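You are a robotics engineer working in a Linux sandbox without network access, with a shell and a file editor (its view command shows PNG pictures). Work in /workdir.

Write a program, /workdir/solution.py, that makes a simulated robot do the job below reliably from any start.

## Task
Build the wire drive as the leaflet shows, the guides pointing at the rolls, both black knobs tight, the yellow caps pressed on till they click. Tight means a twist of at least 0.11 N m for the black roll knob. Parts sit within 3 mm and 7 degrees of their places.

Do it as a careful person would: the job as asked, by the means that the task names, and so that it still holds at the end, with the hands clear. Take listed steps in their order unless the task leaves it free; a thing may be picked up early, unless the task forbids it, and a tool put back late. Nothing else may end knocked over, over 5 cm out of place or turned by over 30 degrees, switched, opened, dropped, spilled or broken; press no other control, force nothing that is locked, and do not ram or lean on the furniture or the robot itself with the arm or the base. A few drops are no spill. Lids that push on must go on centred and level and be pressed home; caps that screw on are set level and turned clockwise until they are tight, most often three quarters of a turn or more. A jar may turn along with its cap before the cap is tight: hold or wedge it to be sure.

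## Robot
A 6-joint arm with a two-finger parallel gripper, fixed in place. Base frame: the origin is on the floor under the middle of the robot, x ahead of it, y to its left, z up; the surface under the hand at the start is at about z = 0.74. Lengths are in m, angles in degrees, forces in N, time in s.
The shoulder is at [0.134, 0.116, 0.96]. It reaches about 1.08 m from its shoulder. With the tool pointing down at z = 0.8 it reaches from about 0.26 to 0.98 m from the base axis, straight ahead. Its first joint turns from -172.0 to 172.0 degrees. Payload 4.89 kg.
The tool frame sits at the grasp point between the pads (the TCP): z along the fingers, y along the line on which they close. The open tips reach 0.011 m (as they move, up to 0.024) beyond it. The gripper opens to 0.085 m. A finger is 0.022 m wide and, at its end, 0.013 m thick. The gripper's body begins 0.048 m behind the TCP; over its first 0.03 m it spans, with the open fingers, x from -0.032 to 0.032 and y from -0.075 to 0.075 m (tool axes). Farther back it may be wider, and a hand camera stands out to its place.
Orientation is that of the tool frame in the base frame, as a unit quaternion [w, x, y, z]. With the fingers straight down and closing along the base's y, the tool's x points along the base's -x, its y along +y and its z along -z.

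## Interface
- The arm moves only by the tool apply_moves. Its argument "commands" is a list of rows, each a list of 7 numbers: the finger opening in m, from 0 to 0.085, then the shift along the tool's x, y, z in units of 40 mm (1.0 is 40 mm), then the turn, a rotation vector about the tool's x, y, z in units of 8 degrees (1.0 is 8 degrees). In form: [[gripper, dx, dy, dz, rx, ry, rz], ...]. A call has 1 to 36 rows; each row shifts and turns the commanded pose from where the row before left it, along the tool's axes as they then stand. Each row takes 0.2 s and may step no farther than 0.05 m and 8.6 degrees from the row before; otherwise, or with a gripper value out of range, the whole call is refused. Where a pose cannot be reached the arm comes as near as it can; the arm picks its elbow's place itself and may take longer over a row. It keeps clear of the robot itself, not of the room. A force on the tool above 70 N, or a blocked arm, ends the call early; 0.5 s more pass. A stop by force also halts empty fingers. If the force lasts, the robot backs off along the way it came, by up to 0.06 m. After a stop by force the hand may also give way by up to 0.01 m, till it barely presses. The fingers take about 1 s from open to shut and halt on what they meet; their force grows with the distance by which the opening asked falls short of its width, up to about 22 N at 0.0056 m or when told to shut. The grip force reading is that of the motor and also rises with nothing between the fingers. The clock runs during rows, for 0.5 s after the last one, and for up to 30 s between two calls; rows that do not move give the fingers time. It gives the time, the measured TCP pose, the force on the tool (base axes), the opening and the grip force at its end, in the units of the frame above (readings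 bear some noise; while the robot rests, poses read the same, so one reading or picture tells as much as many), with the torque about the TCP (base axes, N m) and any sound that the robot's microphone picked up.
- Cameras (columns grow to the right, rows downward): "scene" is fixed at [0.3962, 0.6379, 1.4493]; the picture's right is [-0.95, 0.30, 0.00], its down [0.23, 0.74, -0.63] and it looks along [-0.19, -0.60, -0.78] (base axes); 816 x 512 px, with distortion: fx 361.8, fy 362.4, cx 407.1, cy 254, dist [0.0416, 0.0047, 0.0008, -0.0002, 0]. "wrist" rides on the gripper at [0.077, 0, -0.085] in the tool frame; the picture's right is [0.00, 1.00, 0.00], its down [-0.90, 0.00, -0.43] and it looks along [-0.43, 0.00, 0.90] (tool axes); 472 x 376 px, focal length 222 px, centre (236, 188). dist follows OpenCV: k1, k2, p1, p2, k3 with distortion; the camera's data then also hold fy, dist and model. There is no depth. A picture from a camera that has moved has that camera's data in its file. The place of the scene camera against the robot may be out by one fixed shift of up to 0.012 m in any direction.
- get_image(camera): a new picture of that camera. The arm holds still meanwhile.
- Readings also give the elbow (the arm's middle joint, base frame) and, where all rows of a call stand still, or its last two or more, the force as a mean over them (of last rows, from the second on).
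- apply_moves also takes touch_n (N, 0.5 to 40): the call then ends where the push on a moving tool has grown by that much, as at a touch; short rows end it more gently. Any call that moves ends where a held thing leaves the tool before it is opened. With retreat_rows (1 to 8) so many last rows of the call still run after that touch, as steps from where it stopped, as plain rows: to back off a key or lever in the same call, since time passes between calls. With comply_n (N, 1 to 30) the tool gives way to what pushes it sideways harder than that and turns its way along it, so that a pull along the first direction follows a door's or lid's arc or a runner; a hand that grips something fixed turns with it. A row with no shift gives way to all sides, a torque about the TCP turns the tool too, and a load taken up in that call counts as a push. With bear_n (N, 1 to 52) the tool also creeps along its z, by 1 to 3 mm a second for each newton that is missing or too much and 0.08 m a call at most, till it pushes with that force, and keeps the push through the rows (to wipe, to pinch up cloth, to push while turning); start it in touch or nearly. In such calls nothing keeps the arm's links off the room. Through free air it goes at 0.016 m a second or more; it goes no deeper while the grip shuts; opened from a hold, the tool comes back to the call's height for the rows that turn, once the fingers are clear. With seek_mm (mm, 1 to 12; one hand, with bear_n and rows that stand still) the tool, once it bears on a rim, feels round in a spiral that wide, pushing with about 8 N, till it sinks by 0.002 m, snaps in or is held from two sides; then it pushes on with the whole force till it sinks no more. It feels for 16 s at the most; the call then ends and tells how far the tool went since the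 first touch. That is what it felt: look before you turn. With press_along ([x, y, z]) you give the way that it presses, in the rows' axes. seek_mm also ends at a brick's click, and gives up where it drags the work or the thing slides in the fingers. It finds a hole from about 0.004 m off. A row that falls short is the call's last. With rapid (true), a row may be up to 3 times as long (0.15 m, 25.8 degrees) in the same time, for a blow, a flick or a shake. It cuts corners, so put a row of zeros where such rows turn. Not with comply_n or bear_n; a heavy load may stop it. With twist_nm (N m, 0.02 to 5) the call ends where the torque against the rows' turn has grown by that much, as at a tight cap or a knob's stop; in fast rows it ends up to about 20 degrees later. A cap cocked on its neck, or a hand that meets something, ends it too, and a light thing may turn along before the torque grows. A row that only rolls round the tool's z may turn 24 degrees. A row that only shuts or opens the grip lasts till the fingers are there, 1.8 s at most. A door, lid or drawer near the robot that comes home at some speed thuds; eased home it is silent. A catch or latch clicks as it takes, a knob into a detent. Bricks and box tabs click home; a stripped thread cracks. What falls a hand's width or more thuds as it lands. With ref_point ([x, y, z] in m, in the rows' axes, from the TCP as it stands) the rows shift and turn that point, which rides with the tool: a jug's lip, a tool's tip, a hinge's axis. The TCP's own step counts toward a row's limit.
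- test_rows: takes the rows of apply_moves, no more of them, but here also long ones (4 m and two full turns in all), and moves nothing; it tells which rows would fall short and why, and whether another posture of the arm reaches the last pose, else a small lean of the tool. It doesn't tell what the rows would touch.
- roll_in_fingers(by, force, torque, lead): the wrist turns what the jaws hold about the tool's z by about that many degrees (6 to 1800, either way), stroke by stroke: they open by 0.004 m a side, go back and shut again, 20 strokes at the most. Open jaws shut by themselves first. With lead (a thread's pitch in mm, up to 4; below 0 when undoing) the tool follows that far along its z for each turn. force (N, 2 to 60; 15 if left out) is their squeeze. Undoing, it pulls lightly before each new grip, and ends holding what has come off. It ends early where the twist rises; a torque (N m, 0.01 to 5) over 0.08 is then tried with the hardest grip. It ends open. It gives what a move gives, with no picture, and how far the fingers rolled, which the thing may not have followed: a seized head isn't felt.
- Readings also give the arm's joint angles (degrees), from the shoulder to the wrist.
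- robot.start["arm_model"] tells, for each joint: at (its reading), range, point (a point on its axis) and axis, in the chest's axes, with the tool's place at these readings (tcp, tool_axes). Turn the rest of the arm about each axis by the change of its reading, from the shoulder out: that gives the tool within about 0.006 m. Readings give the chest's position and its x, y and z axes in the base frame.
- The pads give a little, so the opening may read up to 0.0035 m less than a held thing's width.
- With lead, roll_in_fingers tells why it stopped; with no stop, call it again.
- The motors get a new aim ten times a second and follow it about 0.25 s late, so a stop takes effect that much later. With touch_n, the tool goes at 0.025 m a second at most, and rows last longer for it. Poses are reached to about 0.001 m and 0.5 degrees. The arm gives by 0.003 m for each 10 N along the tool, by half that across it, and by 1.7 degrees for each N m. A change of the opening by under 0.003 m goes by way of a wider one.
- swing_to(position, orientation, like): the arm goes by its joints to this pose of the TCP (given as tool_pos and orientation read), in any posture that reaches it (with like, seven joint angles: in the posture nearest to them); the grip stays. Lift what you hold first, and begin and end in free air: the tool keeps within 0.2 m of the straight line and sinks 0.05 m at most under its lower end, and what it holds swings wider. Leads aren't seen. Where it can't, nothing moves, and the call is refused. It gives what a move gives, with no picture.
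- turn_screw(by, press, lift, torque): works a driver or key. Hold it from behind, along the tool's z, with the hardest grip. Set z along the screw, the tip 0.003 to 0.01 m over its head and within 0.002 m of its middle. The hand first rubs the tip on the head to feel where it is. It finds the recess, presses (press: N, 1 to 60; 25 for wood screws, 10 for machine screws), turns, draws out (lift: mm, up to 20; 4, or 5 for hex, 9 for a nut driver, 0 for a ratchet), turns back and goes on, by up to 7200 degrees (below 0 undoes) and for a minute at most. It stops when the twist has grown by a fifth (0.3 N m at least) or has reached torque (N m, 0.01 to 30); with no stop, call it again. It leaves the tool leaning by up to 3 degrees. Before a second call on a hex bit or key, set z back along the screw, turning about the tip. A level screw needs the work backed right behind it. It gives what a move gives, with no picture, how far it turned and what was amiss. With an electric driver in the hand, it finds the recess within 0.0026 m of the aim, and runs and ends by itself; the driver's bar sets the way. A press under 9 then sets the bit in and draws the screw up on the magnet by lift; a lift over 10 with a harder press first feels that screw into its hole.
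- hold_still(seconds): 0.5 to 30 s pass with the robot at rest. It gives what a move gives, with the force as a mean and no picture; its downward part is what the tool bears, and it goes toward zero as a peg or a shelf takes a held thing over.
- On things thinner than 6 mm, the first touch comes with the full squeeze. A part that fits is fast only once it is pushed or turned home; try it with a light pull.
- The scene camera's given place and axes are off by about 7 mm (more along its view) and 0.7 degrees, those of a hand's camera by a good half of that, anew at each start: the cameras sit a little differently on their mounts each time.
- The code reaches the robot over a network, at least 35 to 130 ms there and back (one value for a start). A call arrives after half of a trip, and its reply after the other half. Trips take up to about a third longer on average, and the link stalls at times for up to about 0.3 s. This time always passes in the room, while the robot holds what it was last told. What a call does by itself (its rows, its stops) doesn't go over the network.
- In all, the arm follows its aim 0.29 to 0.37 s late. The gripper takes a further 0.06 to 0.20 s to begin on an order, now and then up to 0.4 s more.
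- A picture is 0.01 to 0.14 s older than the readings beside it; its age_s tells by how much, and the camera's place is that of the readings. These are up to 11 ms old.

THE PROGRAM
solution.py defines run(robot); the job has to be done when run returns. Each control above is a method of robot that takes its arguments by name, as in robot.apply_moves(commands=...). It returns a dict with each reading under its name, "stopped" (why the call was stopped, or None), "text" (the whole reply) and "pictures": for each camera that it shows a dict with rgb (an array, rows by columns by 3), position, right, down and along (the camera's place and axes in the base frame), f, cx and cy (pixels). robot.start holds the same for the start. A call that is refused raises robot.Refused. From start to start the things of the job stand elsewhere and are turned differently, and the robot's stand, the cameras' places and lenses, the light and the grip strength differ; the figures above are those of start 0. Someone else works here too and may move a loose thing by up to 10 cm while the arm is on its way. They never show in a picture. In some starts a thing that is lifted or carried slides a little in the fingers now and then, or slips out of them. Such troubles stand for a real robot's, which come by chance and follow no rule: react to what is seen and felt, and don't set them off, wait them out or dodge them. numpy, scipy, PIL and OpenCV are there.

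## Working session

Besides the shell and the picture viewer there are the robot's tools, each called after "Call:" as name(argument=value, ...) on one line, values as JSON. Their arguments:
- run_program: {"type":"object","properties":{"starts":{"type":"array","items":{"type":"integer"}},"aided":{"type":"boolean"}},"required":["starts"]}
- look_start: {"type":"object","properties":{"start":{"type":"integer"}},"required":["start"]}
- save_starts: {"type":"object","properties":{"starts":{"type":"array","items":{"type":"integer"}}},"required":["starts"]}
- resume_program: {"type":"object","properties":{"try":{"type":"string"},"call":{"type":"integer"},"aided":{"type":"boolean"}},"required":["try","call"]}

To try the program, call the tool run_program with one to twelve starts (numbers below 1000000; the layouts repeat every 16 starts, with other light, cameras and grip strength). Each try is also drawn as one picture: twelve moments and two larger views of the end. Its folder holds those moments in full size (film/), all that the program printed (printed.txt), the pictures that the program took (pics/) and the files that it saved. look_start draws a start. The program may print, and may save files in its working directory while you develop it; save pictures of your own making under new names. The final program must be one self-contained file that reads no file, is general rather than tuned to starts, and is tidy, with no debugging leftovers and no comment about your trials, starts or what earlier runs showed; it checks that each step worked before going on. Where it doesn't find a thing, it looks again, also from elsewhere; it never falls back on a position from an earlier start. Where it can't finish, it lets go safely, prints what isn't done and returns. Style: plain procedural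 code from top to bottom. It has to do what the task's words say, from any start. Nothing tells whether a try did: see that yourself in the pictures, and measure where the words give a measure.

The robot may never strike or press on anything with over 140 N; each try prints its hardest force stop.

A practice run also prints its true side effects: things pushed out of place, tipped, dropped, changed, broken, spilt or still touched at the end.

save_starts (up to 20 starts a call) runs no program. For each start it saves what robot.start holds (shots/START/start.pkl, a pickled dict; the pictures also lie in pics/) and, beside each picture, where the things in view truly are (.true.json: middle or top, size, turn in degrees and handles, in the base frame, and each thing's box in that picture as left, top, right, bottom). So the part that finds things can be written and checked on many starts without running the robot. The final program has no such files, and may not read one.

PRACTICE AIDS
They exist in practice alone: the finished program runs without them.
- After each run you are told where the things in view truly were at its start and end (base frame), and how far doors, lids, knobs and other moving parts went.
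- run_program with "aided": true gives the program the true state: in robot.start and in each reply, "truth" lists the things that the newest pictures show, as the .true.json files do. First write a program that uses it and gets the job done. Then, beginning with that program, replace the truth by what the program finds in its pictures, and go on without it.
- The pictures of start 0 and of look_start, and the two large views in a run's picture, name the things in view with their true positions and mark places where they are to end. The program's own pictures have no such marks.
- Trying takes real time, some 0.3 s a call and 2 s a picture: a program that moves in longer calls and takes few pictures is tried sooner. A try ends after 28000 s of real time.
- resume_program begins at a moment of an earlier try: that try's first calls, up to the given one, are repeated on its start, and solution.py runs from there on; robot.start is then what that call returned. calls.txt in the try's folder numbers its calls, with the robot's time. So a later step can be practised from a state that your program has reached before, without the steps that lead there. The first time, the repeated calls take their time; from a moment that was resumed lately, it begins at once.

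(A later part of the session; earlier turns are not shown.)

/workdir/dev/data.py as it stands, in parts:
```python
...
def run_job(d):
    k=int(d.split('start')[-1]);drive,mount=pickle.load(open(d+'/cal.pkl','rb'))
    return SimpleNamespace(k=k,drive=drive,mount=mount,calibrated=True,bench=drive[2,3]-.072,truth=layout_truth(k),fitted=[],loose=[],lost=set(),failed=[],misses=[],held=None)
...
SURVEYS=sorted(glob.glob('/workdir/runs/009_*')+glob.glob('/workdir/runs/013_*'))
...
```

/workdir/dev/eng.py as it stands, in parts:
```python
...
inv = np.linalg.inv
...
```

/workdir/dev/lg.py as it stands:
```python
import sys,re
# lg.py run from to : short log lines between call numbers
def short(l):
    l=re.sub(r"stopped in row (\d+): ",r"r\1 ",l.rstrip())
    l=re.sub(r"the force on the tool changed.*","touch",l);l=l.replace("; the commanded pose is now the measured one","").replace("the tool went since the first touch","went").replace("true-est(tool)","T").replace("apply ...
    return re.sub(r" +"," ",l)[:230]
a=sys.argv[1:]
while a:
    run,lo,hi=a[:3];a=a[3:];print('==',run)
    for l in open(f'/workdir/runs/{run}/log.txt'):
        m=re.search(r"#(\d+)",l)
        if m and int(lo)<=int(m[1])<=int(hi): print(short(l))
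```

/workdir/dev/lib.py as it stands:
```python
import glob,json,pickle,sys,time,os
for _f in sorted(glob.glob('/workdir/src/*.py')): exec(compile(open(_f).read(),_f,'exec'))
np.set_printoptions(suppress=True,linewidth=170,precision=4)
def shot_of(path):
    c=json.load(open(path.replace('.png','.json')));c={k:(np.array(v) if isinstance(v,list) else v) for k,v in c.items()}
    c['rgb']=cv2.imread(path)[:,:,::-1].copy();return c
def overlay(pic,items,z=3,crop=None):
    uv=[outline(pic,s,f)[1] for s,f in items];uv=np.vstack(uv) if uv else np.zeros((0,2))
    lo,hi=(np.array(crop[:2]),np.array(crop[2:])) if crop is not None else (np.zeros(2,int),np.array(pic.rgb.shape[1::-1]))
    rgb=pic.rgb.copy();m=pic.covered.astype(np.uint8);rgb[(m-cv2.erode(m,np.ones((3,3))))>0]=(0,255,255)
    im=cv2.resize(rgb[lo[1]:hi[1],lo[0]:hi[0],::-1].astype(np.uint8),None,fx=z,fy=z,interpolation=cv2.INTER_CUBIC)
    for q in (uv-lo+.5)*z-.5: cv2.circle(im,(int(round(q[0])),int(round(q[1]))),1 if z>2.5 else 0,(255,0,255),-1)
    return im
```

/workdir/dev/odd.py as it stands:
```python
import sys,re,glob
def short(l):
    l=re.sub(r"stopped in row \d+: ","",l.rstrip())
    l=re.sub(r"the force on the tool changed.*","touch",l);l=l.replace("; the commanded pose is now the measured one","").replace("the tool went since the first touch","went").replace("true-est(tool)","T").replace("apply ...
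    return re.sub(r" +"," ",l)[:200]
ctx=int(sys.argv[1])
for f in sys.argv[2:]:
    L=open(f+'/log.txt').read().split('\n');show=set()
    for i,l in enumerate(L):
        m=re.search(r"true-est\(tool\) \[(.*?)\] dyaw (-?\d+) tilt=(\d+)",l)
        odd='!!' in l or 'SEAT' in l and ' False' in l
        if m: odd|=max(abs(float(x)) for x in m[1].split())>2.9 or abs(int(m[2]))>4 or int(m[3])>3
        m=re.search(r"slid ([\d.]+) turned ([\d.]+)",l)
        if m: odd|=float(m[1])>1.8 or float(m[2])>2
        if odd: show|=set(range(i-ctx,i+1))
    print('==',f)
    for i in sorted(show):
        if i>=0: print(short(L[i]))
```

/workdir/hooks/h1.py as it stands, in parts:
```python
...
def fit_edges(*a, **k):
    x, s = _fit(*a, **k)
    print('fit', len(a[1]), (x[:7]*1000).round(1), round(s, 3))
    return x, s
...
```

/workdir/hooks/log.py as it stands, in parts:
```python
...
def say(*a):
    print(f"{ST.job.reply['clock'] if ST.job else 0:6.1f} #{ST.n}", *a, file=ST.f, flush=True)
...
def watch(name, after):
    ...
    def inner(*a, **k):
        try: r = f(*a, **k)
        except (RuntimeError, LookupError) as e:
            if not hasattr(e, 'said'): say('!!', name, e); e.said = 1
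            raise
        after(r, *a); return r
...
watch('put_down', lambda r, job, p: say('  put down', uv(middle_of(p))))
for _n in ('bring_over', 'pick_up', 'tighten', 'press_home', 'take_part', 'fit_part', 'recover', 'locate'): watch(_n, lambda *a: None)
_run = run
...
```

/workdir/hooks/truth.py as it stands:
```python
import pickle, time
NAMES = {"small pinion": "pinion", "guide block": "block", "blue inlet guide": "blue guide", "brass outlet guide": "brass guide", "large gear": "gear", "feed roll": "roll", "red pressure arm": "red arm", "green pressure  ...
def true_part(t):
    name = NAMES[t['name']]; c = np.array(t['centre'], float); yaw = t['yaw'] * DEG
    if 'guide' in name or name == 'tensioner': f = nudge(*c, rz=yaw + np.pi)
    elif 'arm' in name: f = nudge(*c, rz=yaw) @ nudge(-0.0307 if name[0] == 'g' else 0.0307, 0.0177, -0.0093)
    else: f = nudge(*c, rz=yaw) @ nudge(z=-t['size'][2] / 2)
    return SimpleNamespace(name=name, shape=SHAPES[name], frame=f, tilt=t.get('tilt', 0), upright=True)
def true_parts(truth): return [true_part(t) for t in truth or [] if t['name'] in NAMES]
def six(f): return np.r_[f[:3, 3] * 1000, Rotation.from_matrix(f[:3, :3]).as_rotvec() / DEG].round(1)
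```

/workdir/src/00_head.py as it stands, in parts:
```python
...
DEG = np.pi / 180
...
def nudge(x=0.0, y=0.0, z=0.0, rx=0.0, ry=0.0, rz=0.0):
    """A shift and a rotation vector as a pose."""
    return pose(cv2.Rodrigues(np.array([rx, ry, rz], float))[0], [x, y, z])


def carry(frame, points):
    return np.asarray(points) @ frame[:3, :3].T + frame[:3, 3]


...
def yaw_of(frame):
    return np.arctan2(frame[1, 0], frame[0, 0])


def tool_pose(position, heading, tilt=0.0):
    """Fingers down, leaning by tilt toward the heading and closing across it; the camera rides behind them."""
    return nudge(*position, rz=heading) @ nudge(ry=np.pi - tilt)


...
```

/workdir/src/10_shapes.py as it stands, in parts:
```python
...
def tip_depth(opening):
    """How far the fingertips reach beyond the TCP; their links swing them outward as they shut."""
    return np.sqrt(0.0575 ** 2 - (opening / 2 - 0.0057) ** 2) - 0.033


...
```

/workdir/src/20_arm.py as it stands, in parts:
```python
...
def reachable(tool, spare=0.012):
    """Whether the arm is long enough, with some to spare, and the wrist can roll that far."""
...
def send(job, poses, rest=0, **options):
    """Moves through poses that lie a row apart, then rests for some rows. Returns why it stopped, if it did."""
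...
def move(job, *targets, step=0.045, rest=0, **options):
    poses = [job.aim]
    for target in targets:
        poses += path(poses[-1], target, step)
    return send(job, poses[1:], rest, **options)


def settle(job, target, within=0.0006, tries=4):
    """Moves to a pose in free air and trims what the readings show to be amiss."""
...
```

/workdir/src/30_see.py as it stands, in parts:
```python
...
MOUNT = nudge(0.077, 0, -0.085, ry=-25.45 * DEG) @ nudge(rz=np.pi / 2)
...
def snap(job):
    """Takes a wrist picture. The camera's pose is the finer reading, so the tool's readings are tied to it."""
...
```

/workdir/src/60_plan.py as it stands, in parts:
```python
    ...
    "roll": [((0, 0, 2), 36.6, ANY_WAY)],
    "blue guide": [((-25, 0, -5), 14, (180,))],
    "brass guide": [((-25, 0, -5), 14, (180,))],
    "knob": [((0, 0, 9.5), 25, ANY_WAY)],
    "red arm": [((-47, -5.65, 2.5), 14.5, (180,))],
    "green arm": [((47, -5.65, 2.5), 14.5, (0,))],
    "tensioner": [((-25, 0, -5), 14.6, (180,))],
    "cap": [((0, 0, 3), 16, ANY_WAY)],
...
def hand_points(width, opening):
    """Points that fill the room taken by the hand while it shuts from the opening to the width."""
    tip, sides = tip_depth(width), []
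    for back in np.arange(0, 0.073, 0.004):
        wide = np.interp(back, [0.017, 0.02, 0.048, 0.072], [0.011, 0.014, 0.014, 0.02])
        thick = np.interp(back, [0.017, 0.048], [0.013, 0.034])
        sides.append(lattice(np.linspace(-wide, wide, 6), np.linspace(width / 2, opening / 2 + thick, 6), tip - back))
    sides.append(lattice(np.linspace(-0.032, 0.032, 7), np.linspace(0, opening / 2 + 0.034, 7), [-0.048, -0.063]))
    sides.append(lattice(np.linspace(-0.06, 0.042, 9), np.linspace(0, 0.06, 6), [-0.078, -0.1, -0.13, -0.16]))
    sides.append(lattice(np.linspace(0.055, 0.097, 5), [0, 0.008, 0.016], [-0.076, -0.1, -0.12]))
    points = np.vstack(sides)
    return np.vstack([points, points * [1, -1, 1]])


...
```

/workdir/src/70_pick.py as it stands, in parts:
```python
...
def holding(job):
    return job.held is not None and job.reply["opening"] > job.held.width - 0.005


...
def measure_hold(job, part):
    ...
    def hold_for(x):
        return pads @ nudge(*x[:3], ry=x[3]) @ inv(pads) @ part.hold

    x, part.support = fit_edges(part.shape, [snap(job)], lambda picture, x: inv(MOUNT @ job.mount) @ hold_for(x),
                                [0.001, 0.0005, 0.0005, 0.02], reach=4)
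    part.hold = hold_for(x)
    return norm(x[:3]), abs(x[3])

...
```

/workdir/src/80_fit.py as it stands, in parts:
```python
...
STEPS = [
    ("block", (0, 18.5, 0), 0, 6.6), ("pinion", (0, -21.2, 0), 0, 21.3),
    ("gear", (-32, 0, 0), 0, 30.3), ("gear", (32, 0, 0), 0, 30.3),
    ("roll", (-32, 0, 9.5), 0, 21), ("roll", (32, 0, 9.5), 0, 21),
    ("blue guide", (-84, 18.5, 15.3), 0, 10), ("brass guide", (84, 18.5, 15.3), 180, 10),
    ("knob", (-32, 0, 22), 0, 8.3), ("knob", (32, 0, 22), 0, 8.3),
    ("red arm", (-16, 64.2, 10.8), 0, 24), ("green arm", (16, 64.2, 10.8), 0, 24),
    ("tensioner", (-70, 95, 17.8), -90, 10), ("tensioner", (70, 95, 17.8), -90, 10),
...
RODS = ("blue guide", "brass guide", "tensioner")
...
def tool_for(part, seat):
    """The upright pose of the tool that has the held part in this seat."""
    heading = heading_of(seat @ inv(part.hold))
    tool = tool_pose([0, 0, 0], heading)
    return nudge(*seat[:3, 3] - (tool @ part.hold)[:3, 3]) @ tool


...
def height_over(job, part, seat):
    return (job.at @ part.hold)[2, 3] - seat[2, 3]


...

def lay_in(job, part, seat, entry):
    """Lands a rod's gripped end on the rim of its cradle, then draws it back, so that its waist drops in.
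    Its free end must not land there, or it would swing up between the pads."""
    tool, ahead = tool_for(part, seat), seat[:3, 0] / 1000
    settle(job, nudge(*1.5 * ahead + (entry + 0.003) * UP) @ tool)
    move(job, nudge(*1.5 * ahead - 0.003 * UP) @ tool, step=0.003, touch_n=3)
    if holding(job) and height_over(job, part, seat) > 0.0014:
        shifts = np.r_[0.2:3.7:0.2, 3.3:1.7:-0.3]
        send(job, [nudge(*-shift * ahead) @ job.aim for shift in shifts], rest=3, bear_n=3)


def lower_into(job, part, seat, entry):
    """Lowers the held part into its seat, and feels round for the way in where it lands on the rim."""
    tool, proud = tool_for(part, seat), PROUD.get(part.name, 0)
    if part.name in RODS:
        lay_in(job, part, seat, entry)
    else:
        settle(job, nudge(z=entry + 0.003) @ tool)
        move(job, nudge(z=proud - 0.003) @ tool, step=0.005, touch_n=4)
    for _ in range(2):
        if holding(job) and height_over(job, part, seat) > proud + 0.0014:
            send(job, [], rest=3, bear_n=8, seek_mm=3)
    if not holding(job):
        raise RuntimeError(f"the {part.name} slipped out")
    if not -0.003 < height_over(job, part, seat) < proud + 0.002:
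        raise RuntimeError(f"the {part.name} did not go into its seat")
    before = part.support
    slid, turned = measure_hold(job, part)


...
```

View /workdir/v/a.png

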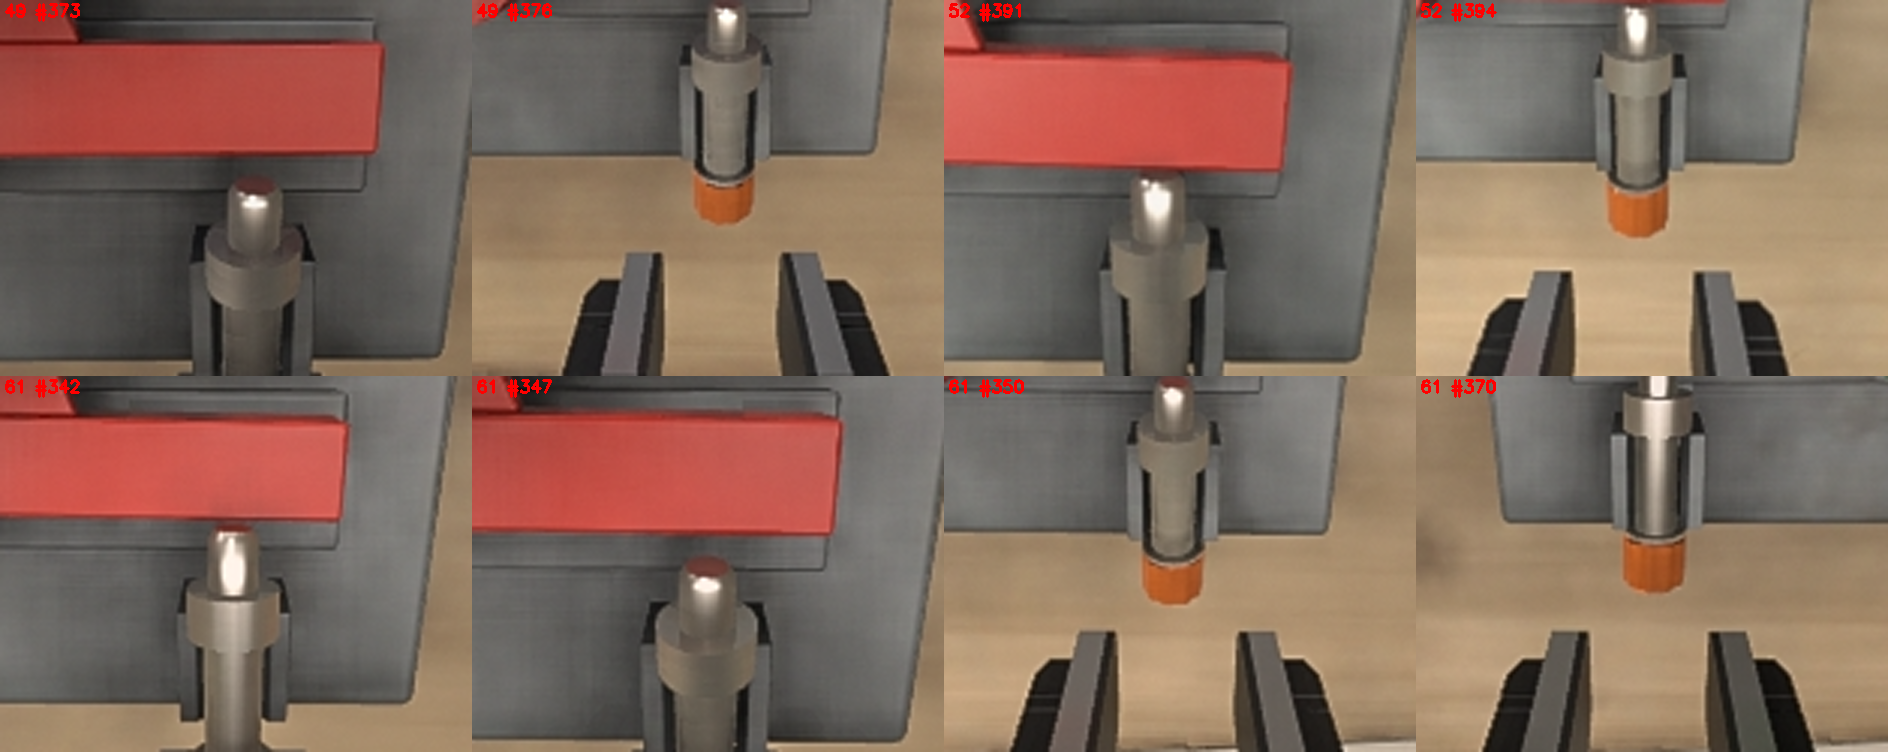

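```bash
cd /workdir; python3 dev/odd.py 0 runs/017_start{49,51,52,56,61,62,63} | grep -v "tensioner\|SEAT b\|hold slid.*tilt=\(90\|180\)" | cut -c1-150
```

```text
== runs/017_start49
 854.5 #309 follow False T [ 41.5 -33.4 -0.2] dyaw -9 tilt=0
 854.5 #309 !! pick_up the green arm is no longer where it was seen
 903.8 #329 !! lower_into the green arm did not go into its seat
 986.5 #373 hold slid 0.6 turned 0.4 s0.24 op14.7 T [-0.8 0.6 -5.7] dyaw 0 tilt=16
1021.2 #394 hold slid 1.4 turned 0.4 s0.39 op14.7 T [ 1.7 0.6 -0.6] dyaw -0 tilt=4
== runs/017_start51
 164.8 #79 !! pick_up the fingers did not shut on the gear
 920.5 #318 SEAT red arm True s0.32 [ 0.5 -0.6 -0. 4.3] T [ 1.9 4.1 -0.3] dyaw 5 tilt=0 cpu 62
1014.0 #362 hold slid 1.4 turned 1.3 s0.26 op15.3 T [ 3. -0.6 -1.8] dyaw -1 tilt=5
== runs/017_start52
 139.7 #59 !! pick_up the fingers did not shut on the pinion
 411.7 #222 hold slid 1.9 turned 0.8 s0.43 op14.5 T [ 3.6 -1.7 -2.8] dyaw -0 tilt=5
1049.9 #391 hold slid 2.0 turned 0.9 s0.19 op14.7 T [ 3.2 1. -1.8] dyaw -0 tilt=8
== runs/017_start56
 371.6 #197 !! pick_up the fingers did not shut on the brass guide
 379.7 #202 inspect brass guide [367. 214.] f0.64 s0.52 c0.00 v1.00 q10.9 -> brass guide [368. 215.] f0.67 s0.63 c0.00 v1.00 q11.9 T [-0.2 0.6 -0.8] d
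 385.1 #204 follow True T [ 0.8 1. -1.1] dyaw 2 tilt=85
 391.1 #208 hold slid 0.3 turned 0.3 s0.59 op14.7 T [ 1.4 0.5 -0.1] dyaw 0 tilt=87
 404.2 #215 inspect brass guide [291. 61.] f0.67 s0.59 c0.00 v1.00 q11.1 -> brass guide [290. 60.] f0.69 s0.63 c0.00 v1.00 q12.0 T [0.1 1.5 0.2] dyaw 
 407.4 #217 follow True T [0.2 1.5 0.2] dyaw 1 tilt=90
 974.2 #373 hold slid 1.8 turned 1.2 s0.41 op14.9 T [ 1.9 0.6 -1.6] dyaw 0 tilt=6
== runs/017_start61
 354.9 #196 hold slid 2.2 turned 0.6 s0.46 op14.2 T [ 2.1 0.8 -2.9] dyaw -0 tilt=4
 813.9 #285 !! pick_up the fingers did not shut on the red arm
 919.1 #347 hold slid 0.6 turned 0.1 s0.23 op14.4 T [-1.5 0.9 -5.7] dyaw -0 tilt=16
== runs/017_start62
 140.6 #59 !! pick_up the fingers met something beside the pinion
 153.5 #68 !! pick_up the fingers met something beside the pinion
 256.7 #127 follow False T [-71.3 52.5 -0.9] dyaw 0 tilt=0
 256.7 #127 !! pick_up the gear is no longer where it was seen
1007.4 #380 hold slid 1.7 turned 0.4 s0.16 op14.1 T [-3.3 -1.3 -5.7] dyaw 0 tilt=16
== runs/017_start63
 172.4 #83 hold slid 1.6 turned 1.3 s0.33 op17.3 T [-1. -0.2 3.7] dyaw 0 tilt=1
 172.4 #83 !! bring_over the gear has slid in the fingers
 877.6 #297 SEAT red arm True s0.41 [ 0.1 -0. 0.8 3.5] T [-0.2 3. -0.2] dyaw 4 tilt=0 cpu 63
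```

```bash
cd /workdir; python3 dev/lg.py 017_start51 73 84 017_start52 53 63 017_start56 191 201 017_start61 280 288 017_start62 52 72 017_start49 319 331 017_start51 310 318 017_start63 290 297| cut -c1-190
```

```text
== 017_start51
 153.5 #73 follow True T [ 0.2 -0.9 -0.5] dyaw 0 tilt=0
 164.8 #79 !! pick_up the fingers did not shut on the gear
 172.8 #82 inspect gear [-473. 91.] f0.73 s0.48 c0.00 v0.99 q8.2 -> gear [-474. 90.] f0.76 s0.47 c0.00 v1.00 q8.9 T [ 1.2 -0.2 -1. ] dyaw 0 tilt=0
 172.8 #82 grip FETCH t15 w18 o32 m13
 176.7 #84 follow True T [ 1.3 -0.4 -0.9] dyaw 0 tilt=0
== 017_start52
 129.9 #54 follow True T [1. 0.4 0.7] dyaw 0 tilt=0
 139.7 #59 !! pick_up the fingers did not shut on the pinion
 144.4 #62 inspect pinion [-75. -83.] f0.53 s0.53 c0.02 v1.00 q2.7 -> None
== 017_start56
 361.1 #192 follow True T [-0.3 0.6 0.3] dyaw -1 tilt=0
 371.6 #197 !! pick_up the fingers did not shut on the brass guide
 376.4 #200 inspect brass guide [286. 283.] f0.72 s0.64 c0.00 v1.00 q3.6 -> None
== 017_start61
 813.9 #285 !! pick_up the fingers did not shut on the red arm
 817.9 #288 inspect red arm [-306. -31.] f0.73 s0.65 c0.03 v1.00 q3.8 -> None
== 017_start62
 130.8 #53 inspect pinion [-106. -69.] f0.62 s0.59 c0.04 v0.90 q8.1 -> pinion [-106. -67.] f0.49 s0.45 c0.01 v1.00 q7.1 T [-0.2 -0.9 0.3] dyaw 0 tilt=0
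 130.8 #53 grip final t0 w16 o30 m9
 134.0 #55 follow True T [-0.4 -1.2 0.3] dyaw 0 tilt=0
 135.9 #57 {'touch_n': 8} uv [-106. -68. -17.] op 0.03 F [-0.7, -1.0, 0.0] r3 touch
 140.6 #59 !! pick_up the fingers met something beside the pinion
 144.0 #62 inspect pinion [-107. -68.] f0.49 s0.45 c0.01 v1.00 q7.1 -> pinion [-106. -67.] f0.50 s0.46 c0.02 v1.00 q7.5 T [-0. -0.8 0.3] dyaw 0 tilt=0
 144.0 #62 grip final t0 w16 o30 m3
 147.0 #64 follow True T [-0.4 -1. 0.3] dyaw 0 tilt=0
 148.7 #66 {'touch_n': 8} uv [-105. -68. -17.] op 0.0306 F [-0.9, 0.5, -0.9] r3 touch
 153.5 #68 !! pick_up the fingers met something beside the pinion
 156.9 #71 inspect pinion [-107. -68.] f0.50 s0.46 c0.02 v1.00 q7.5 -> pinion [-106. -67.] f0.51 s0.48 c0.03 v1.00 q8.0 T [-0.1 -0.7 0.3] dyaw 0 tilt=0
 156.9 #71 grip FETCH t15 w28 o42 m13
== 017_start49
 875.3 #322 hold slid 0.4 turned 0.7 s0.55 op15.6 T [ 0.1 -0.5 0.4] dyaw 1 tilt=0
 880.0 #325 hold slid 0.7 turned 0.2 s0.48 op15.6 T [-0.6 -0.2 0.6] dyaw 0 tilt=0
 881.5 #327 {'touch_n': 4} uv [65. 58. 64.] op 0.0156 F [0.3, 0.0, -0.9] r3 touch
 882.5 #328 {'bear_n': 8, 'seek_mm': 3} uv [64. 58. 46.] op 0.0156 F [-0.8, 0.3, 0.3] went: [-0.0007, 0.0003, -0.0135] | r3 it sank and bears again, or is held from two sides
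 886.5 #329 {'bear_n': 8, 'seek_mm': 3} uv [65. 58. 43.] op 0.0156 F [-11.0, -1.4, 7.7] went: [0.0003, -0.0008, -0.0028]
 903.8 #329 !! lower_into the green arm did not go into its seat
== 017_start51
 895.9 #313 {'touch_n': 4} uv [-63. 58. 51.] op 0.0156 F [0.5, -0.7, -1.1] r5 touch
 897.6 #314 {'bear_n': 8, 'seek_mm': 3} uv [-61. 53. 37.] op 0.0156 F [4.4, 6.5, 4.3] went: [-0.0025, -0.0043, -0.0007]
 915.9 #315 hold slid 1.0 turned 0.9 s0.31 op15.6 T [-0.6 0.6 0.4] dyaw 0 tilt=1
 915.9 #315 lowered [ 1.4 -0.8 1.4 1.1 -0.9 4.6]
 920.5 #318 SEAT red arm True s0.32 [ 0.5 -0.6 -0. 4.3] T [ 1.9 4.1 -0.3] dyaw 5 tilt=0 cpu 62
== 017_start63
 853.5 #292 {'touch_n': 4} uv [-63. 58. 58.] op 0.0157 F [0.5, -0.3, -0.6] r4 touch
 854.9 #293 {'bear_n': 8, 'seek_mm': 3} uv [-63. 54. 38.] op 0.0157 F [3.5, -4.1, -1.7] went: [-0.0028, -0.0024, -0.0005]
 873.6 #294 hold slid 0.6 turned 0.3 s0.34 op15.7 T [-1.3 0.5 0.4] dyaw 0 tilt=0
 873.6 #294 lowered [ 0.2 -0.3 1.1 0.3 -0.7 3.8]
 877.6 #297 SEAT red arm True s0.41 [ 0.1 -0. 0.8 3.5] T [-0.2 3. -0.2] dyaw 4 tilt=0 cpu 63
```

```bash
cd /workdir; sed -n 76,80p runs/017_start51/calls.txt | cut -c1-200; sed -n 1,3p dev/t11.py | cut -c1-200; cat > dev/t13.py <<'EOF'
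exec(open('/workdir/dev/data.py').read())
for d in SURVEYS:
    job=run_job(d);out=[]
    for name,place,yaw,e in STEPS:
        if name in RODS:
            seat=job.drive@nudge(*np.array(place)/1000,rz=yaw*DEG)
            t=tool_pose(carry(seat,[-.0265,0,-.005]),yaw_of(seat)+np.pi)@nudge(z=-tip_depth(.014))
            heel=seat@nudge(x=-.013,z=-.0045);t=heel@nudge(-.002,0,.018,ry=-15*DEG)@inv(heel)@t
            out.append(max([s for s in range(-50,300,2) if reachable(t,s/1000)],default=-99))
    print(job.k%16,out,end='; ')
EOF
OMP_NUM_THREADS=1 python3 dev/t13.py
```

```text
76 159.1 s apply_moves
77 161.1 s apply_moves
78 163.1 s apply_moves
79 164.8 s apply_moves
80 166.2 s apply_moves
exec(open('/workdir/dev/data.py').read())
for d in sorted(SURVEYS,key=lambda d:int(d.split('start')[-1])%16):
    job=run_job(d);job.loose=job.truth;job.aim=tool_pose([*job.drive[:2,3],.9],yaw_of(job.drive)+np.pi/2)
0 [292, 298, 140, 142]; 4 [298, 198, 194, 134]; 8 [162, 198, 14, 28]; 1 [166, 196, 16, 26]; 2 [188, 298, 76, 112]; 3 [172, 256, 44, 72]; 6 [172, 256, 46, 72]; 7 [194, 252, 58, 76]; 9 [260, 298, 162, 206]; 10 [282, 298, 152, 172]; 11 [298, 298, 170, 172]; 12 [140, 224, 10, 38]; 13 [298, 298, 198, 222]; 14 [298, 298, 236, 240]; 15 [298, 298, 218, 222]; 
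```

```bash
cd /workdir; python3 - <<'EOF'
p='src/60_plan.py';s=open(p).read()
s=s.replace('[((-47, -5.65, 2.5), 14.5, (180,))]','[((2.2, 1.2, 4), 19.4, (28,))]').replace('[((47, -5.65, 2.5), 14.5, (0,))]','[((-2.2, 1.2, 4), 19.4, (152,))]')
s=s.replace('((-25, 0, -5), 14,','((-25.5, 0, -5), 14,').replace('((-25, 0, -5), 14.6,','((-26.5, 0, -5), 14.6,')
s=s.replace('np.interp(back, [0.017, 0.02, 0.048, 0.072], [0.011, 0.014, 0.014, 0.02])','np.interp(back, [0.017, 0.02, 0.033, 0.036], [0.011, 0.014, 0.014, 0.0205])')
open(p,'w').write(s)
p='src/70_pick.py';s=open(p).read()
s=s.replace('''        return pads @ nudge(*x[:3], ry=x[3]) @ inv(pads) @ part.hold

    x, part.support = fit_edges(part.shape, [snap(job)], lambda picture, x: inv(MOUNT @ job.mount) @ hold_for(x),
                                [0.001, 0.0005, 0.0005, 0.02], reach=4)
    part.hold = hold_for(x)
    return norm(x[:3]), abs(x[3])''','''        return pads @ nudge(*x[:3], ry=x[3], rz=x[4]) @ inv(pads) @ part.hold

    x, part.support = fit_edges(part.shape, [snap(job)], lambda picture, x: inv(MOUNT @ job.mount) @ hold_for(x),
                                [0.001, 0.0005, 0.0005, 0.02, 0.03 if "arm" in part.name else 0.001], reach=4)
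    part.hold = hold_for(x)
    return norm(x[:3]), norm(x[3:])''')
open(p,'w').write(s)
p='src/80_fit.py';s=open(p).read()
a=s.index('def lay_in');b=s.index('def lower_into')
s=s[:a]+'''def lay_in(job, part, seat, entry):
    """Brings a rod in nose up, pushes its thick end against the back of the cradle and only then levels it.
    So its free end never bears on the rim, which would swing it up between the pads."""
    heel = seat @ nudge(x=-0.013, z=-0.0045)
    grasp = inv(heel) @ tool_for(part, seat)

    def tool(ahead, rise, pitch):
        return heel @ nudge(x=ahead, z=rise, ry=-pitch * DEG) @ grasp

    pitch = next((pitch for pitch in (15, 12, 9) if reachable(tool(-0.002, entry + 0.003, pitch), 0.005)), 6)
    settle(job, tool(-0.002, entry + 0.003, pitch))
    move(job, tool(-0.002, 0.002, pitch), step=0.005, touch_n=5)
    move(job, nudge(*0.007 * seat[:3, 0]) @ job.aim, step=0.0007, touch_n=4)
    ahead, _, rise = (inv(heel) @ job.at @ inv(grasp))[:3, 3] + [0.0003, 0, 0]
    job.dbg = [ahead, rise]
    move(job, *[tool(ahead, rise, share * pitch) for share in (0.75, 0.5, 0.25, 0)], tool(ahead, -0.003, 0),
         step=0.002, touch_n=4)


'''+s[b:]
s=s.replace('''    for _ in range(2):
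        if holding(job) and height_over(job, part, seat) > proud + 0.0014:
            send(job, [], rest=3, bear_n=8, seek_mm=3)''','''    for _ in range(2):
        if holding(job) and height_over(job, part, seat) > proud + 0.0014:
            send(job, [], rest=4, **dict(bear_n=5) if part.name in RODS else dict(bear_n=8, seek_mm=3))''')
s=s.replace('("red arm", (-16, 64.2, 10.8), 0, 24), ("green arm", (16, 64.2, 10.8), 0, 24)','("red arm", (-16, 64.2, 10.8), 1, 24), ("green arm", (16, 64.2, 10.8), -1, 24)')
open(p,'w').write(s)
p='hooks/log.py';s=open(p).read()
s=s.replace("say('!!', name, e)","say('!!', name, e, getattr(a[1], 'width', '') if len(a) > 1 else '')")
s=s.replace("for _n in ('bring_over',","watch('lay_in', lambda r, job, p, seat, e: say('  laid', (np.array(job.dbg) * 1000).round(1), six(inv(seat) @ job.at @ p.hold)))\nfor _n in ('bring_over',")
open(p,'w').write(s)
EOF
cat > hooks/only.py <<'EOF'
STEPS = [s for s in STEPS if s[0] in RODS or 'arm' in s[0] or s[0] == 'block']
EOF
dev/build.sh hooks/only.py hooks/truth.py hooks/log.py; OMP_NUM_THREADS=1 timeout 500 python3 dev/t11.py 2>&1 | grep -i "arm\|error\|can't" | cut -c1-150
```

```text
1399 solution.py
   green arm uv[330. 183.] yaw-8 r0.92 fetch t0 w28 o42 m13 out[-0. -0. 22.] tips[ 17. -27.   2.] 0.8s -> [0.22 0.05] tilt 0 0.0s
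   green arm uv[ 31. 201.] yaw125 r0.81 fetch t0 w28 o42 m12 out[-0.  0. 22.] tips[ 17. -27.   2.] 1.0s -> [0.21 0.12] tilt 0 0.0s
   green arm uv[410. 274.] yaw93 r1.02 fetch t30 w19 o33 m8 out[-10.   5.  19.] tips[ 6. -4. 14.] 3.6s -> [0.23 0.08] tilt 0 0.0s
   red arm uv[-13. 175.] yaw106 r0.86 F t0 w19 o33 m8 out[-0. -0. 22.] tips[2. 1. 4.] 0.0s
   red arm uv[-143.  119.] yaw153 r0.81 F t0 w19 o33 m15 out[ 0. 12. 22.] tips[2. 1. 4.] 0.0s
   red arm uv[-122.  -67.] yaw14 r0.67 fetch t0 w15 o29 m11 out[-17.  17.  22.] tips[-59.  -6.   8.] 1.1s -> [-0.19 -0.02] tilt 0 0.0s
   red arm uv[ 46. 187.] yaw25 r0.76 F t0 w19 o33 m8 out[-0. -0. 22.] tips[2. 1. 4.] 0.0s
   green arm uv[157.  10.] yaw-69 r0.60 F t0 w19 o26 m6 out[-0. -0. 22.] tips[-2.  1.  4.] 0.0s
```

Call:
run_program(starts=[64,65,67,68,72,76,77,78], aided=true)

```text
start 64: the program ran to its end; ended at 455 s after 236 calls; force stops 0; side effects: none; picture: runs/018_start64/film.png
truly, at the start (base frame, m): small pinion middle [0.543, 0.122, 0.75], turned -98.0 degrees; guide block middle [0.526, 0.182, 0.756], turned 26.0 degrees; blue inlet guide middle [0.845, 0.142, 0.747], turned 168.0 degrees; brass outlet guide middle [0.77, -0.167, 0.747], turned -81.0 degrees; large gear middle [0.807, 0.029, 0.751], turned -55.0 degrees; feed roll middle [0.605, 0.306, 0.746], turned -50.0 degrees; red pressure arm middle [0.704, 0.24, 0.749], turned 32.0 degrees; orange tensioner middle [0.694, -0.315, 0.747], turned 23.0 degrees; large gear middle [0.821, -0.073, 0.751], turned -70.0 degrees; feed roll middle [0.552, -0.236, 0.746], turned 30.0 degrees; green pressure arm middle [0.674, -0.186, 0.749], turned 70.0 degrees; orange tensioner middle [0.885, -0.115, 0.747], turned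 88.0 degrees; black roll knob middle [0.671, 0.369, 0.749], turned 170.0 degrees; yellow pivot cap middle [0.569, 0.397, 0.747], turned 51.0 degrees; black roll knob middle [0.695, -0.379, 0.749], turned 150.0 degrees; yellow pivot cap middle [0.78, -0.295, 0.747], turned -38.0 degrees
truly, at the end (base frame, m): small pinion middle [0.543, 0.122, 0.75], turned -98.0 degrees; guide block middle [0.648, 0.02, 0.828], turned -90.0 degrees; blue inlet guide middle [0.648, 0.104, 0.828], turned 90.0 degrees; brass outlet guide middle [0.648, -0.064, 0.828], turned -90.0 degrees; large gear middle [0.807, 0.029, 0.751], turned -55.0 degrees; feed roll middle [0.605, 0.306, 0.746], turned -50.0 degrees; red pressure arm middle [0.677, 0.067, 0.832], turned -90.0 degrees; orange tensioner middle [0.725, -0.05, 0.83], turned 0.0 degrees; large gear middle [0.821, -0.073, 0.751], turned -70.0 degrees; feed roll middle [0.552, -0.236, 0.746], turned 30.0 degrees; green pressure arm middle [0.676, -0.027, 0.832], turned -91.0 degrees; orange tensioner middle [0.725, 0.091, 0.83], turned 0.0 degrees; black roll knob middle [0.671, 0.369, 0.749], turned 170.0 degrees; yellow pivot cap middle [0.569, 0.397, 0.747], turned 51.0 degrees; black roll knob middle [0.695, -0.379, 0.749], turned 150.0 degrees; yellow pivot cap middle [0.78, -0.295, 0.747], turned -38.0 degrees
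Setback: the blue guide did not go into its seat
Setback: the red arm has slid in the fingers
Setback: the tensioner did not go into its seat
The wire drive is built.

start 65: the program ran to its end; ended at 402 s after 197 calls; force stops 0; side effects: none; picture: runs/018_start65/film.png
truly, at the start (base frame, m): small pinion middle [0.254, 0.701, 0.75], turned 97.0 degrees; guide block middle [0.545, 0.737, 0.756], turned -127.0 degrees; blue inlet guide middle [0.454, 0.716, 0.747], turned 88.0 degrees; brass outlet guide middle [0.728, 0.515, 0.747], turned 133.0 degrees; large gear middle [0.367, 0.674, 0.751], turned 173.0 degrees; feed roll middle [0.183, 0.894, 0.746], turned 71.0 degrees; red pressure arm middle [0.403, 0.846, 0.749], turned -138.0 degrees; orange tensioner middle [0.699, 0.604, 0.747], turned -49.0 degrees; large gear middle [0.597, 0.418, 0.751], turned 128.0 degrees; feed roll middle [0.852, 0.251, 0.746], turned -133.0 degrees; green pressure arm middle [0.864, 0.426, 0.749], turned -53.0 degrees; orange tensioner middle [0.797, 0.189, 0.747], turned 153.0 degrees; black roll knob middle [0.123, 0.786, 0.749], turned 151.0 degrees; yellow pivot cap middle [0.332, 0.734, 0.747], turned 120.0 degrees; black roll knob middle [0.709, 0.341, 0.749], turned 124.0 degrees; yellow pivot cap middle [0.907, 0.284, 0.747], turned -29.0 degrees
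truly, at the end (base frame, m): small pinion middle [0.254, 0.701, 0.75], turned 97.0 degrees; guide block middle [0.515, 0.544, 0.828], turned -45.0 degrees; blue inlet guide middle [0.456, 0.603, 0.828], turned 135.0 degrees; brass outlet guide middle [0.575, 0.485, 0.828], turned -45.0 degrees; large gear middle [0.367, 0.674, 0.751], turned 173.0 degrees; feed roll middle [0.183, 0.894, 0.746], turned 71.0 degrees; red pressure arm middle [0.502, 0.596, 0.832], turned -44.0 degrees; orange tensioner middle [0.619, 0.548, 0.83], turned 45.0 degrees; large gear middle [0.597, 0.418, 0.751], turned 128.0 degrees; feed roll middle [0.852, 0.251, 0.746], turned -133.0 degrees; green pressure arm middle [0.568, 0.53, 0.832], turned -45.0 degrees; orange tensioner middle [0.52, 0.646, 0.83], turned 45.0 degrees; black roll knob middle [0.123, 0.786, 0.749], turned 151.0 degrees; yellow pivot cap middle [0.332, 0.734, 0.747], turned 120.0 degrees; black roll knob middle [0.709, 0.341, 0.749], turned 124.0 degrees; yellow pivot cap middle [0.907, 0.284, 0.747], turned -29.0 degrees
The wire drive is built.

start 67: the program ran to its end; ended at 566 s after 309 calls; force stops 0; side effects: none; picture: runs/018_start67/film.png
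truly, at the start (base frame, m): small pinion middle [0.03, 0.911, 0.75], turned -66.0 degrees; guide block middle [0.275, 0.712, 0.756], turned -1.0 degrees; blue inlet guide middle [0.253, 0.85, 0.747], turned 169.0 degrees; brass outlet guide middle [0.661, 0.595, 0.747], turned 138.0 degrees; large gear middle [0.125, 0.964, 0.751], turned -60.0 degrees; feed roll middle [0.119, 0.844, 0.746], turned 42.0 degrees; red pressure arm middle [0.318, 0.783, 0.749], turned 161.0 degrees; orange tensioner middle [0.78, 0.386, 0.747], turned 17.0 degrees; large gear middle [0.772, 0.29, 0.751], turned 143.0 degrees; feed roll middle [0.619, 0.207, 0.746], turned -88.0 degrees; green pressure arm middle [0.561, 0.685, 0.749], turned 80.0 degrees; orange tensioner middle [0.704, 0.262, 0.747], turned 101.0 degrees; black roll knob middle [0.117, 0.773, 0.749], turned -49.0 degrees; yellow pivot cap middle [0.186, 0.845, 0.747], turned -155.0 degrees; black roll knob middle [0.543, 0.301, 0.749], turned 151.0 degrees; yellow pivot cap middle [0.536, 0.489, 0.747], turned 141.0 degrees
truly, at the end (base frame, m): small pinion middle [0.03, 0.911, 0.75], turned -66.0 degrees; guide block middle [0.409, 0.579, 0.828], turned -45.0 degrees; blue inlet guide middle [0.35, 0.638, 0.828], turned 136.0 degrees; brass outlet guide middle [0.469, 0.52, 0.828], turned -45.0 degrees; large gear middle [0.125, 0.964, 0.751], turned -60.0 degrees; feed roll middle [0.119, 0.844, 0.746], turned 42.0 degrees; red pressure arm middle [0.395, 0.632, 0.832], turned -45.0 degrees; orange tensioner middle [0.413, 0.682, 0.83], turned 46.0 degrees; green pressure arm middle [0.462, 0.565, 0.832], turned -45.0 degrees; orange tensioner middle [0.512, 0.584, 0.83], turned 45.0 degrees; black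 roll knob middle [0.117, 0.773, 0.749], turned -49.0 degrees; yellow pivot cap middle [0.186, 0.845, 0.747], turned -155.0 degrees; black roll knob middle [0.543, 0.301, 0.749], turned 151.0 degrees; yellow pivot cap middle [0.536, 0.489, 0.747], turned 141.0 degrees; leaflet middle [0.653, 0.88, 0.873], turned -36.0 degrees
Setback: the tensioner did not go into its seat
Setback: the tensioner did not go into its seat
Setback: the arm was stopped on its way: stopped in row 13: the held thing left the tool; the commanded pose is now the measured one
Setback: the tensioner did not go into its seat
Setback: the tensioner did not go into its seat
The wire drive is built.

start 68: the program ran to its end; ended at 339 s after 163 calls; force stops 0; side effects: none; picture: runs/018_start68/film.png
truly, at the start (base frame, m): small pinion middle [0.447, -0.255, 0.75], turned 49.0 degrees; guide block middle [0.763, -0.232, 0.756], turned 59.0 degrees; blue inlet guide middle [0.654, -0.151, 0.747], turned -29.0 degrees; brass outlet guide middle [0.633, -0.457, 0.747], turned 90.0 degrees; large gear middle [0.657, 0.059, 0.751], turned 153.0 degrees; feed roll middle [0.47, 0.119, 0.746], turned -44.0 degrees; red pressure arm middle [0.545, -0.118, 0.749], turned -49.0 degrees; orange tensioner middle [0.752, -0.465, 0.747], turned 85.0 degrees; large gear middle [0.466, -0.492, 0.751], turned 152.0 degrees; feed roll middle [0.442, -0.725, 0.746], turned 16.0 degrees; green pressure arm middle [0.804, -0.741, 0.749], turned 3.0 degrees; orange tensioner middle [0.76, -0.657, 0.747], turned -20.0 degrees; black roll knob middle [0.49, 0.003, 0.749], turned -71.0 degrees; yellow pivot cap middle [0.586, -0.009, 0.747], turned -173.0 degrees; black roll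 knob middle [0.632, -0.684, 0.749], turned 44.0 degrees; yellow pivot cap middle [0.495, -0.663, 0.747], turned 75.0 degrees
truly, at the end (base frame, m): small pinion middle [0.447, -0.255, 0.75], turned 49.0 degrees; guide block middle [0.763, -0.232, 0.756], turned 59.0 degrees; brass outlet guide middle [0.633, -0.457, 0.747], turned 90.0 degrees; feed roll middle [0.47, 0.119, 0.746], turned -44.0 degrees; large gear middle [0.466, -0.492, 0.751], turned 152.0 degrees; feed roll middle [0.442, -0.725, 0.746], turned 16.0 degrees; green pressure arm middle [0.804, -0.741, 0.749], turned 3.0 degrees; orange tensioner middle [0.76, -0.657, 0.747], turned -20.0 degrees; black roll knob middle [0.632, -0.684, 0.749], turned 44.0 degrees; yellow pivot cap middle [0.495, -0.663, 0.747], turned 75.0 degrees; carton of wire liners middle [0.995, -0.76, 0.77], turned -94.0 degrees
Stopped: the block was not found. Not fitted: block, blue guide, brass guide, red arm, green arm, tensioner, tensioner

start 72: the program ran to its end; ended at 469 s after 233 calls; force stops 0; side effects: none; picture: runs/018_start72/film.png
truly, at the start (base frame, m): small pinion middle [0.802, -0.516, 0.75], turned -67.0 degrees; guide block middle [0.831, -0.287, 0.756], turned 38.0 degrees; blue inlet guide middle [0.774, -0.419, 0.747], turned 23.0 degrees; brass outlet guide middle [0.596, -0.833, 0.747], turned -119.0 degrees; large gear middle [0.965, -0.366, 0.751], turned -16.0 degrees; feed roll middle [0.882, -0.075, 0.746], turned -37.0 degrees; red pressure arm middle [0.639, -0.298, 0.749], turned -121.0 degrees; orange tensioner middle [0.544, -0.579, 0.747], turned 48.0 degrees; large gear middle [0.54, -0.709, 0.751], turned 64.0 degrees; feed roll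 middle [0.374, -0.603, 0.746], turned 131.0 degrees; green pressure arm middle [0.457, -0.53, 0.749], turned -11.0 degrees; orange tensioner middle [0.461, -0.777, 0.747], turned -18.0 degrees; black roll knob middle [0.73, -0.186, 0.749], turned 101.0 degrees; yellow pivot cap middle [0.891, -0.242, 0.747], turned -143.0 degrees; black roll knob middle [0.318, -0.707, 0.749], turned -64.0 degrees; yellow pivot cap middle [0.22, -0.704, 0.747], turned -85.0 degrees
truly, at the end (base frame, m): small pinion middle [0.802, -0.516, 0.75], turned -67.0 degrees; guide block middle [0.614, -0.444, 0.828], turned 45.0 degrees; blue inlet guide middle [0.673, -0.385, 0.828], turned 45.0 degrees; brass outlet guide middle [0.555, -0.503, 0.828], turned -135.0 degrees; large gear middle [0.965, -0.366, 0.751], turned -16.0 degrees; red pressure arm middle [0.668, -0.431, 0.832], turned -136.0 degrees; orange tensioner middle [0.718, -0.449, 0.83], turned -45.0 degrees; large gear middle [0.54, -0.709, 0.751], turned 64.0 degrees; feed roll middle [0.374, -0.603, 0.746], turned 131.0 degrees; green pressure arm middle [0.601, -0.499, 0.832], turned -132.0 degrees; orange tensioner middle [0.619, -0.549, 0.836], turned -45.0 degrees; yellow pivot cap middle [0.22, -0.704, 0.747], turned -85.0 degrees; leaflet middle [0.896, -0.696, 0.873], turned -129.0 degrees
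Setback: the fingers did not shut on the green arm
The wire drive is built.

start 76: the program ran to its end; ended at 494 s after 269 calls; force stops 0; side effects: none; picture: runs/018_start76/film.png
truly, at the start (base frame, m): small pinion middle [0.744, 0.347, 0.75], turned 16.0 degrees; guide block middle [0.669, 0.387, 0.756], turned -114.0 degrees; blue inlet guide middle [0.834, 0.353, 0.747], turned 72.0 degrees; brass outlet guide middle [0.895, -0.116, 0.747], turned -165.0 degrees; large gear middle [0.841, 0.47, 0.751], turned 25.0 degrees; feed roll middle [0.72, 0.515, 0.746], turned 39.0 degrees; red pressure arm middle [0.93, 0.12, 0.749], turned 35.0 degrees; orange tensioner middle [0.907, -0.024, 0.747], turned 106.0 degrees; large gear middle [0.701, -0.057, 0.751], turned 111.0 degrees; feed roll middle [0.674, -0.189, 0.746], turned -36.0 degrees; green pressure arm middle [0.799, -0.133, 0.749], turned -104.0 degrees; orange tensioner middle [0.848, 0.028, 0.747], turned -95.0 degrees; black roll knob middle [0.794, 0.62, 0.749], turned -160.0 degrees; yellow pivot cap middle [0.704, 0.591, 0.747], turned 78.0 degrees; black roll knob middle [0.795, -0.288, 0.749], turned 146.0 degrees; yellow pivot cap middle [0.897, -0.195, 0.747], turned 39.0 degrees
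truly, at the end (base frame, m): small pinion middle [0.744, 0.347, 0.75], turned 16.0 degrees; guide block middle [0.749, 0.17, 0.828], turned -90.0 degrees; blue inlet guide middle [0.749, 0.254, 0.828], turned 90.0 degrees; brass outlet guide middle [0.748, 0.081, 0.831], turned -90.0 degrees; large gear middle [0.841, 0.47, 0.751], turned 25.0 degrees; feed roll middle [0.72, 0.515, 0.746], turned 39.0 degrees; red pressure arm middle [0.776, 0.217, 0.832], turned -90.0 degrees; orange tensioner middle [0.825, 0.1, 0.83], turned 0.0 degrees; large gear middle [0.701, -0.057, 0.751], turned 111.0 degrees; feed roll middle [0.674, -0.189, 0.746], turned -36.0 degrees; green pressure arm middle [0.777, 0.122, 0.832], turned -89.0 degrees; orange tensioner middle [0.824, 0.24, 0.83], turned 0.0 degrees; black roll knob middle [0.794, 0.62, 0.749], turned -160.0 degrees; yellow pivot cap middle [0.704, 0.591, 0.747], turned 78.0 degrees; black roll knob middle [0.795, -0.288, 0.749], turned 146.0 degrees; yellow pivot cap middle [0.897, -0.195, 0.747], turned 39.0 degrees
Setback: the blue guide did not go into its seat
Setback: the red arm has slid in the fingers
Setback: the red arm has slid in the fingers
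Setback: the green arm has slid in the fingers
Setback: the green arm has slid in the fingers
The wire drive is built.

start 77: the program ran to its end; ended at 1015 s after 598 calls; force stops 0; side effects: none; picture: runs/018_start77/film.png
truly, at the start (base frame, m): small pinion middle [0.184, 0.495, 0.75], turned 167.0 degrees; guide block middle [0.174, 0.654, 0.756], turned 139.0 degrees; blue inlet guide middle [0.281, 0.741, 0.747], turned 121.0 degrees; brass outlet guide middle [0.526, 0.463, 0.747], turned 77.0 degrees; large gear middle [0.25, 0.841, 0.751], turned -39.0 degrees; feed roll middle [-0.059, 0.673, 0.746], turned 83.0 degrees; red pressure arm middle [0.086, 0.62, 0.749], turned -77.0 degrees; orange tensioner middle [0.584, 0.2, 0.747], turned 42.0 degrees; large gear middle [0.515, 0.368, 0.751], turned -52.0 degrees; feed roll middle [0.467, 0.148, 0.746], turned -41.0 degrees; green pressure arm middle [0.436, 0.267, 0.749], turned -103.0 degrees; orange tensioner middle [0.644, 0.259, 0.747], turned -88.0 degrees; black roll knob middle [0.038, 0.786, 0.749], turned -9.0 degrees; yellow pivot cap middle [0.221, 0.678, 0.747], turned 110.0 degrees; black roll knob middle [0.555, 0.258, 0.749], turned -16.0 degrees; yellow pivot cap middle [0.6, 0.403, 0.747], turned 39.0 degrees
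truly, at the end (base frame, m): small pinion middle [0.184, 0.495, 0.75], turned 167.0 degrees; guide block middle [0.338, 0.438, 0.828], turned 135.0 degrees; blue inlet guide middle [0.279, 0.496, 0.828], turned 135.0 degrees; brass outlet guide middle [0.397, 0.378, 0.828], turned -45.0 degrees; large gear middle [0.25, 0.841, 0.751], turned -39.0 degrees; feed roll middle [-0.059, 0.673, 0.746], turned 83.0 degrees; red pressure arm middle [0.324, 0.491, 0.832], turned -45.0 degrees; orange tensioner middle [0.343, 0.54, 0.83], turned 45.0 degrees; large gear middle [0.515, 0.368, 0.751], turned -52.0 degrees; feed roll middle [0.467, 0.148, 0.746], turned -41.0 degrees; green pressure arm middle [0.392, 0.424, 0.832], turned -44.0 degrees; orange tensioner middle [0.66, 0.304, 0.747], turned 15.0 degrees; black roll knob middle [0.038, 0.786, 0.749], turned -9.0 degrees; black roll knob middle [0.555, 0.258, 0.749], turned -16.0 degrees; yellow pivot cap middle [0.6, 0.403, 0.747], turned 39.0 degrees; carton of wire liners middle [0.958, 0.449, 0.77], turned -49.0 degrees
Setback: the brass guide is no longer where it was seen
Setback: the brass guide did not go into its seat
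Setback: the brass guide did not go into its seat
Setback: the brass guide did not go into its seat
Setback: the brass guide did not go into its seat
Setback: the brass guide did not go into its seat
Setback: the brass guide did not go into its seat
Setback: the tensioner did not go into its seat
Setback: the tensioner did not go into its seat
Setback: the tensioner did not go into its seat
Setback: the tensioner did not go into its seat
Setback: the tensioner did not go into its seat
Setback: the tensioner did not go into its seat
Setback: the tensioner did not go into its seat
Setback: the tensioner did not go into its seat
Setback: the tensioner did not go into its seat
Setback: the tensioner did not go into its seat
Setback: the tensioner did not go into its seat
Stopped: the tensioner could not be fitted. Not fitted: tensioner

start 78: the program ran to its end; ended at 982 s after 537 calls; force stops 0; side effects: none; picture: runs/018_start78/film.png
truly, at the start (base frame, m): small pinion middle [0.462, 0.126, 0.75], turned -32.0 degrees; guide block middle [0.443, 0.298, 0.756], turned -177.0 degrees; blue inlet guide middle [0.713, 0.222, 0.747], turned -26.0 degrees; brass outlet guide middle [0.642, -0.326, 0.747], turned -148.0 degrees; large gear middle [0.718, 0.352, 0.751], turned -58.0 degrees; feed roll middle [0.54, 0.22, 0.746], turned -79.0 degrees; red pressure arm middle [0.712, 0.075, 0.749], turned -103.0 degrees; orange tensioner middle [0.717, -0.409, 0.747], turned -67.0 degrees; large gear middle [0.507, -0.125, 0.751], turned 143.0 degrees; feed roll middle [0.507, -0.387, 0.746], turned 103.0 degrees; green pressure arm middle [0.703, -0.123, 0.749], turned -145.0 degrees; orange tensioner middle [0.61, -0.147, 0.747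], turned 112.0 degrees; black roll knob middle [0.542, 0.274, 0.749], turned -10.0 degrees; yellow pivot cap middle [0.588, 0.333, 0.747], turned -95.0 degrees; black roll knob middle [0.551, -0.292, 0.749], turned -122.0 degrees; yellow pivot cap middle [0.632, -0.206, 0.747], turned 7.0 degrees
truly, at the end (base frame, m): small pinion middle [0.462, 0.126, 0.75], turned -32.0 degrees; guide block middle [0.548, 0.02, 0.828], turned 90.0 degrees; blue inlet guide middle [0.548, 0.104, 0.828], turned 90.0 degrees; brass outlet guide middle [0.548, -0.064, 0.828], turned -91.0 degrees; large gear middle [0.718, 0.352, 0.751], turned -58.0 degrees; feed roll middle [0.54, 0.22, 0.746], turned -79.0 degrees; red pressure arm middle [0.577, 0.068, 0.832], turned -90.0 degrees; orange tensioner middle [0.625, 0.09, 0.83], turned 0.0 degrees; large gear middle [0.507, -0.125, 0.751], turned 143.0 degrees; feed roll middle [0.507, -0.387, 0.746], turned 103.0 degrees; green pressure arm middle [0.577, -0.027, 0.832], turned -89.0 degrees; orange tensioner middle [0.625, -0.05, 0.83], turned 0.0 degrees; black roll knob middle [0.542, 0.274, 0.749], turned -10.0 degrees; yellow pivot cap middle [0.588, 0.333, 0.747], turned -95.0 degrees; black roll knob middle [0.551, -0.292, 0.749], turned -122.0 degrees; yellow pivot cap middle [0.632, -0.206, 0.747], turned 7.0 degrees
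Setback: the blue guide did not go into its seat
Setback: the brass guide did not go into its seat
Setback: the brass guide did not go into its seat
Setback: the brass guide did not go into its seat
Setback: the brass guide did not go into its seat
Setback: the brass guide did not go into its seat
Setback: the brass guide did not go into its seat
Setback: the red arm has slid in the fingers
Setback: the green arm has slid in the fingers
Setback: the tensioner did not go into its seat
Setback: the tensioner did not go into its seat
Setback: the tensioner did not go into its seat
Setback: the tensioner did not go into its seat
Setback: the tensioner did not go into its seat
Setback: the tensioner did not go into its seat
The wire drive is built.
```

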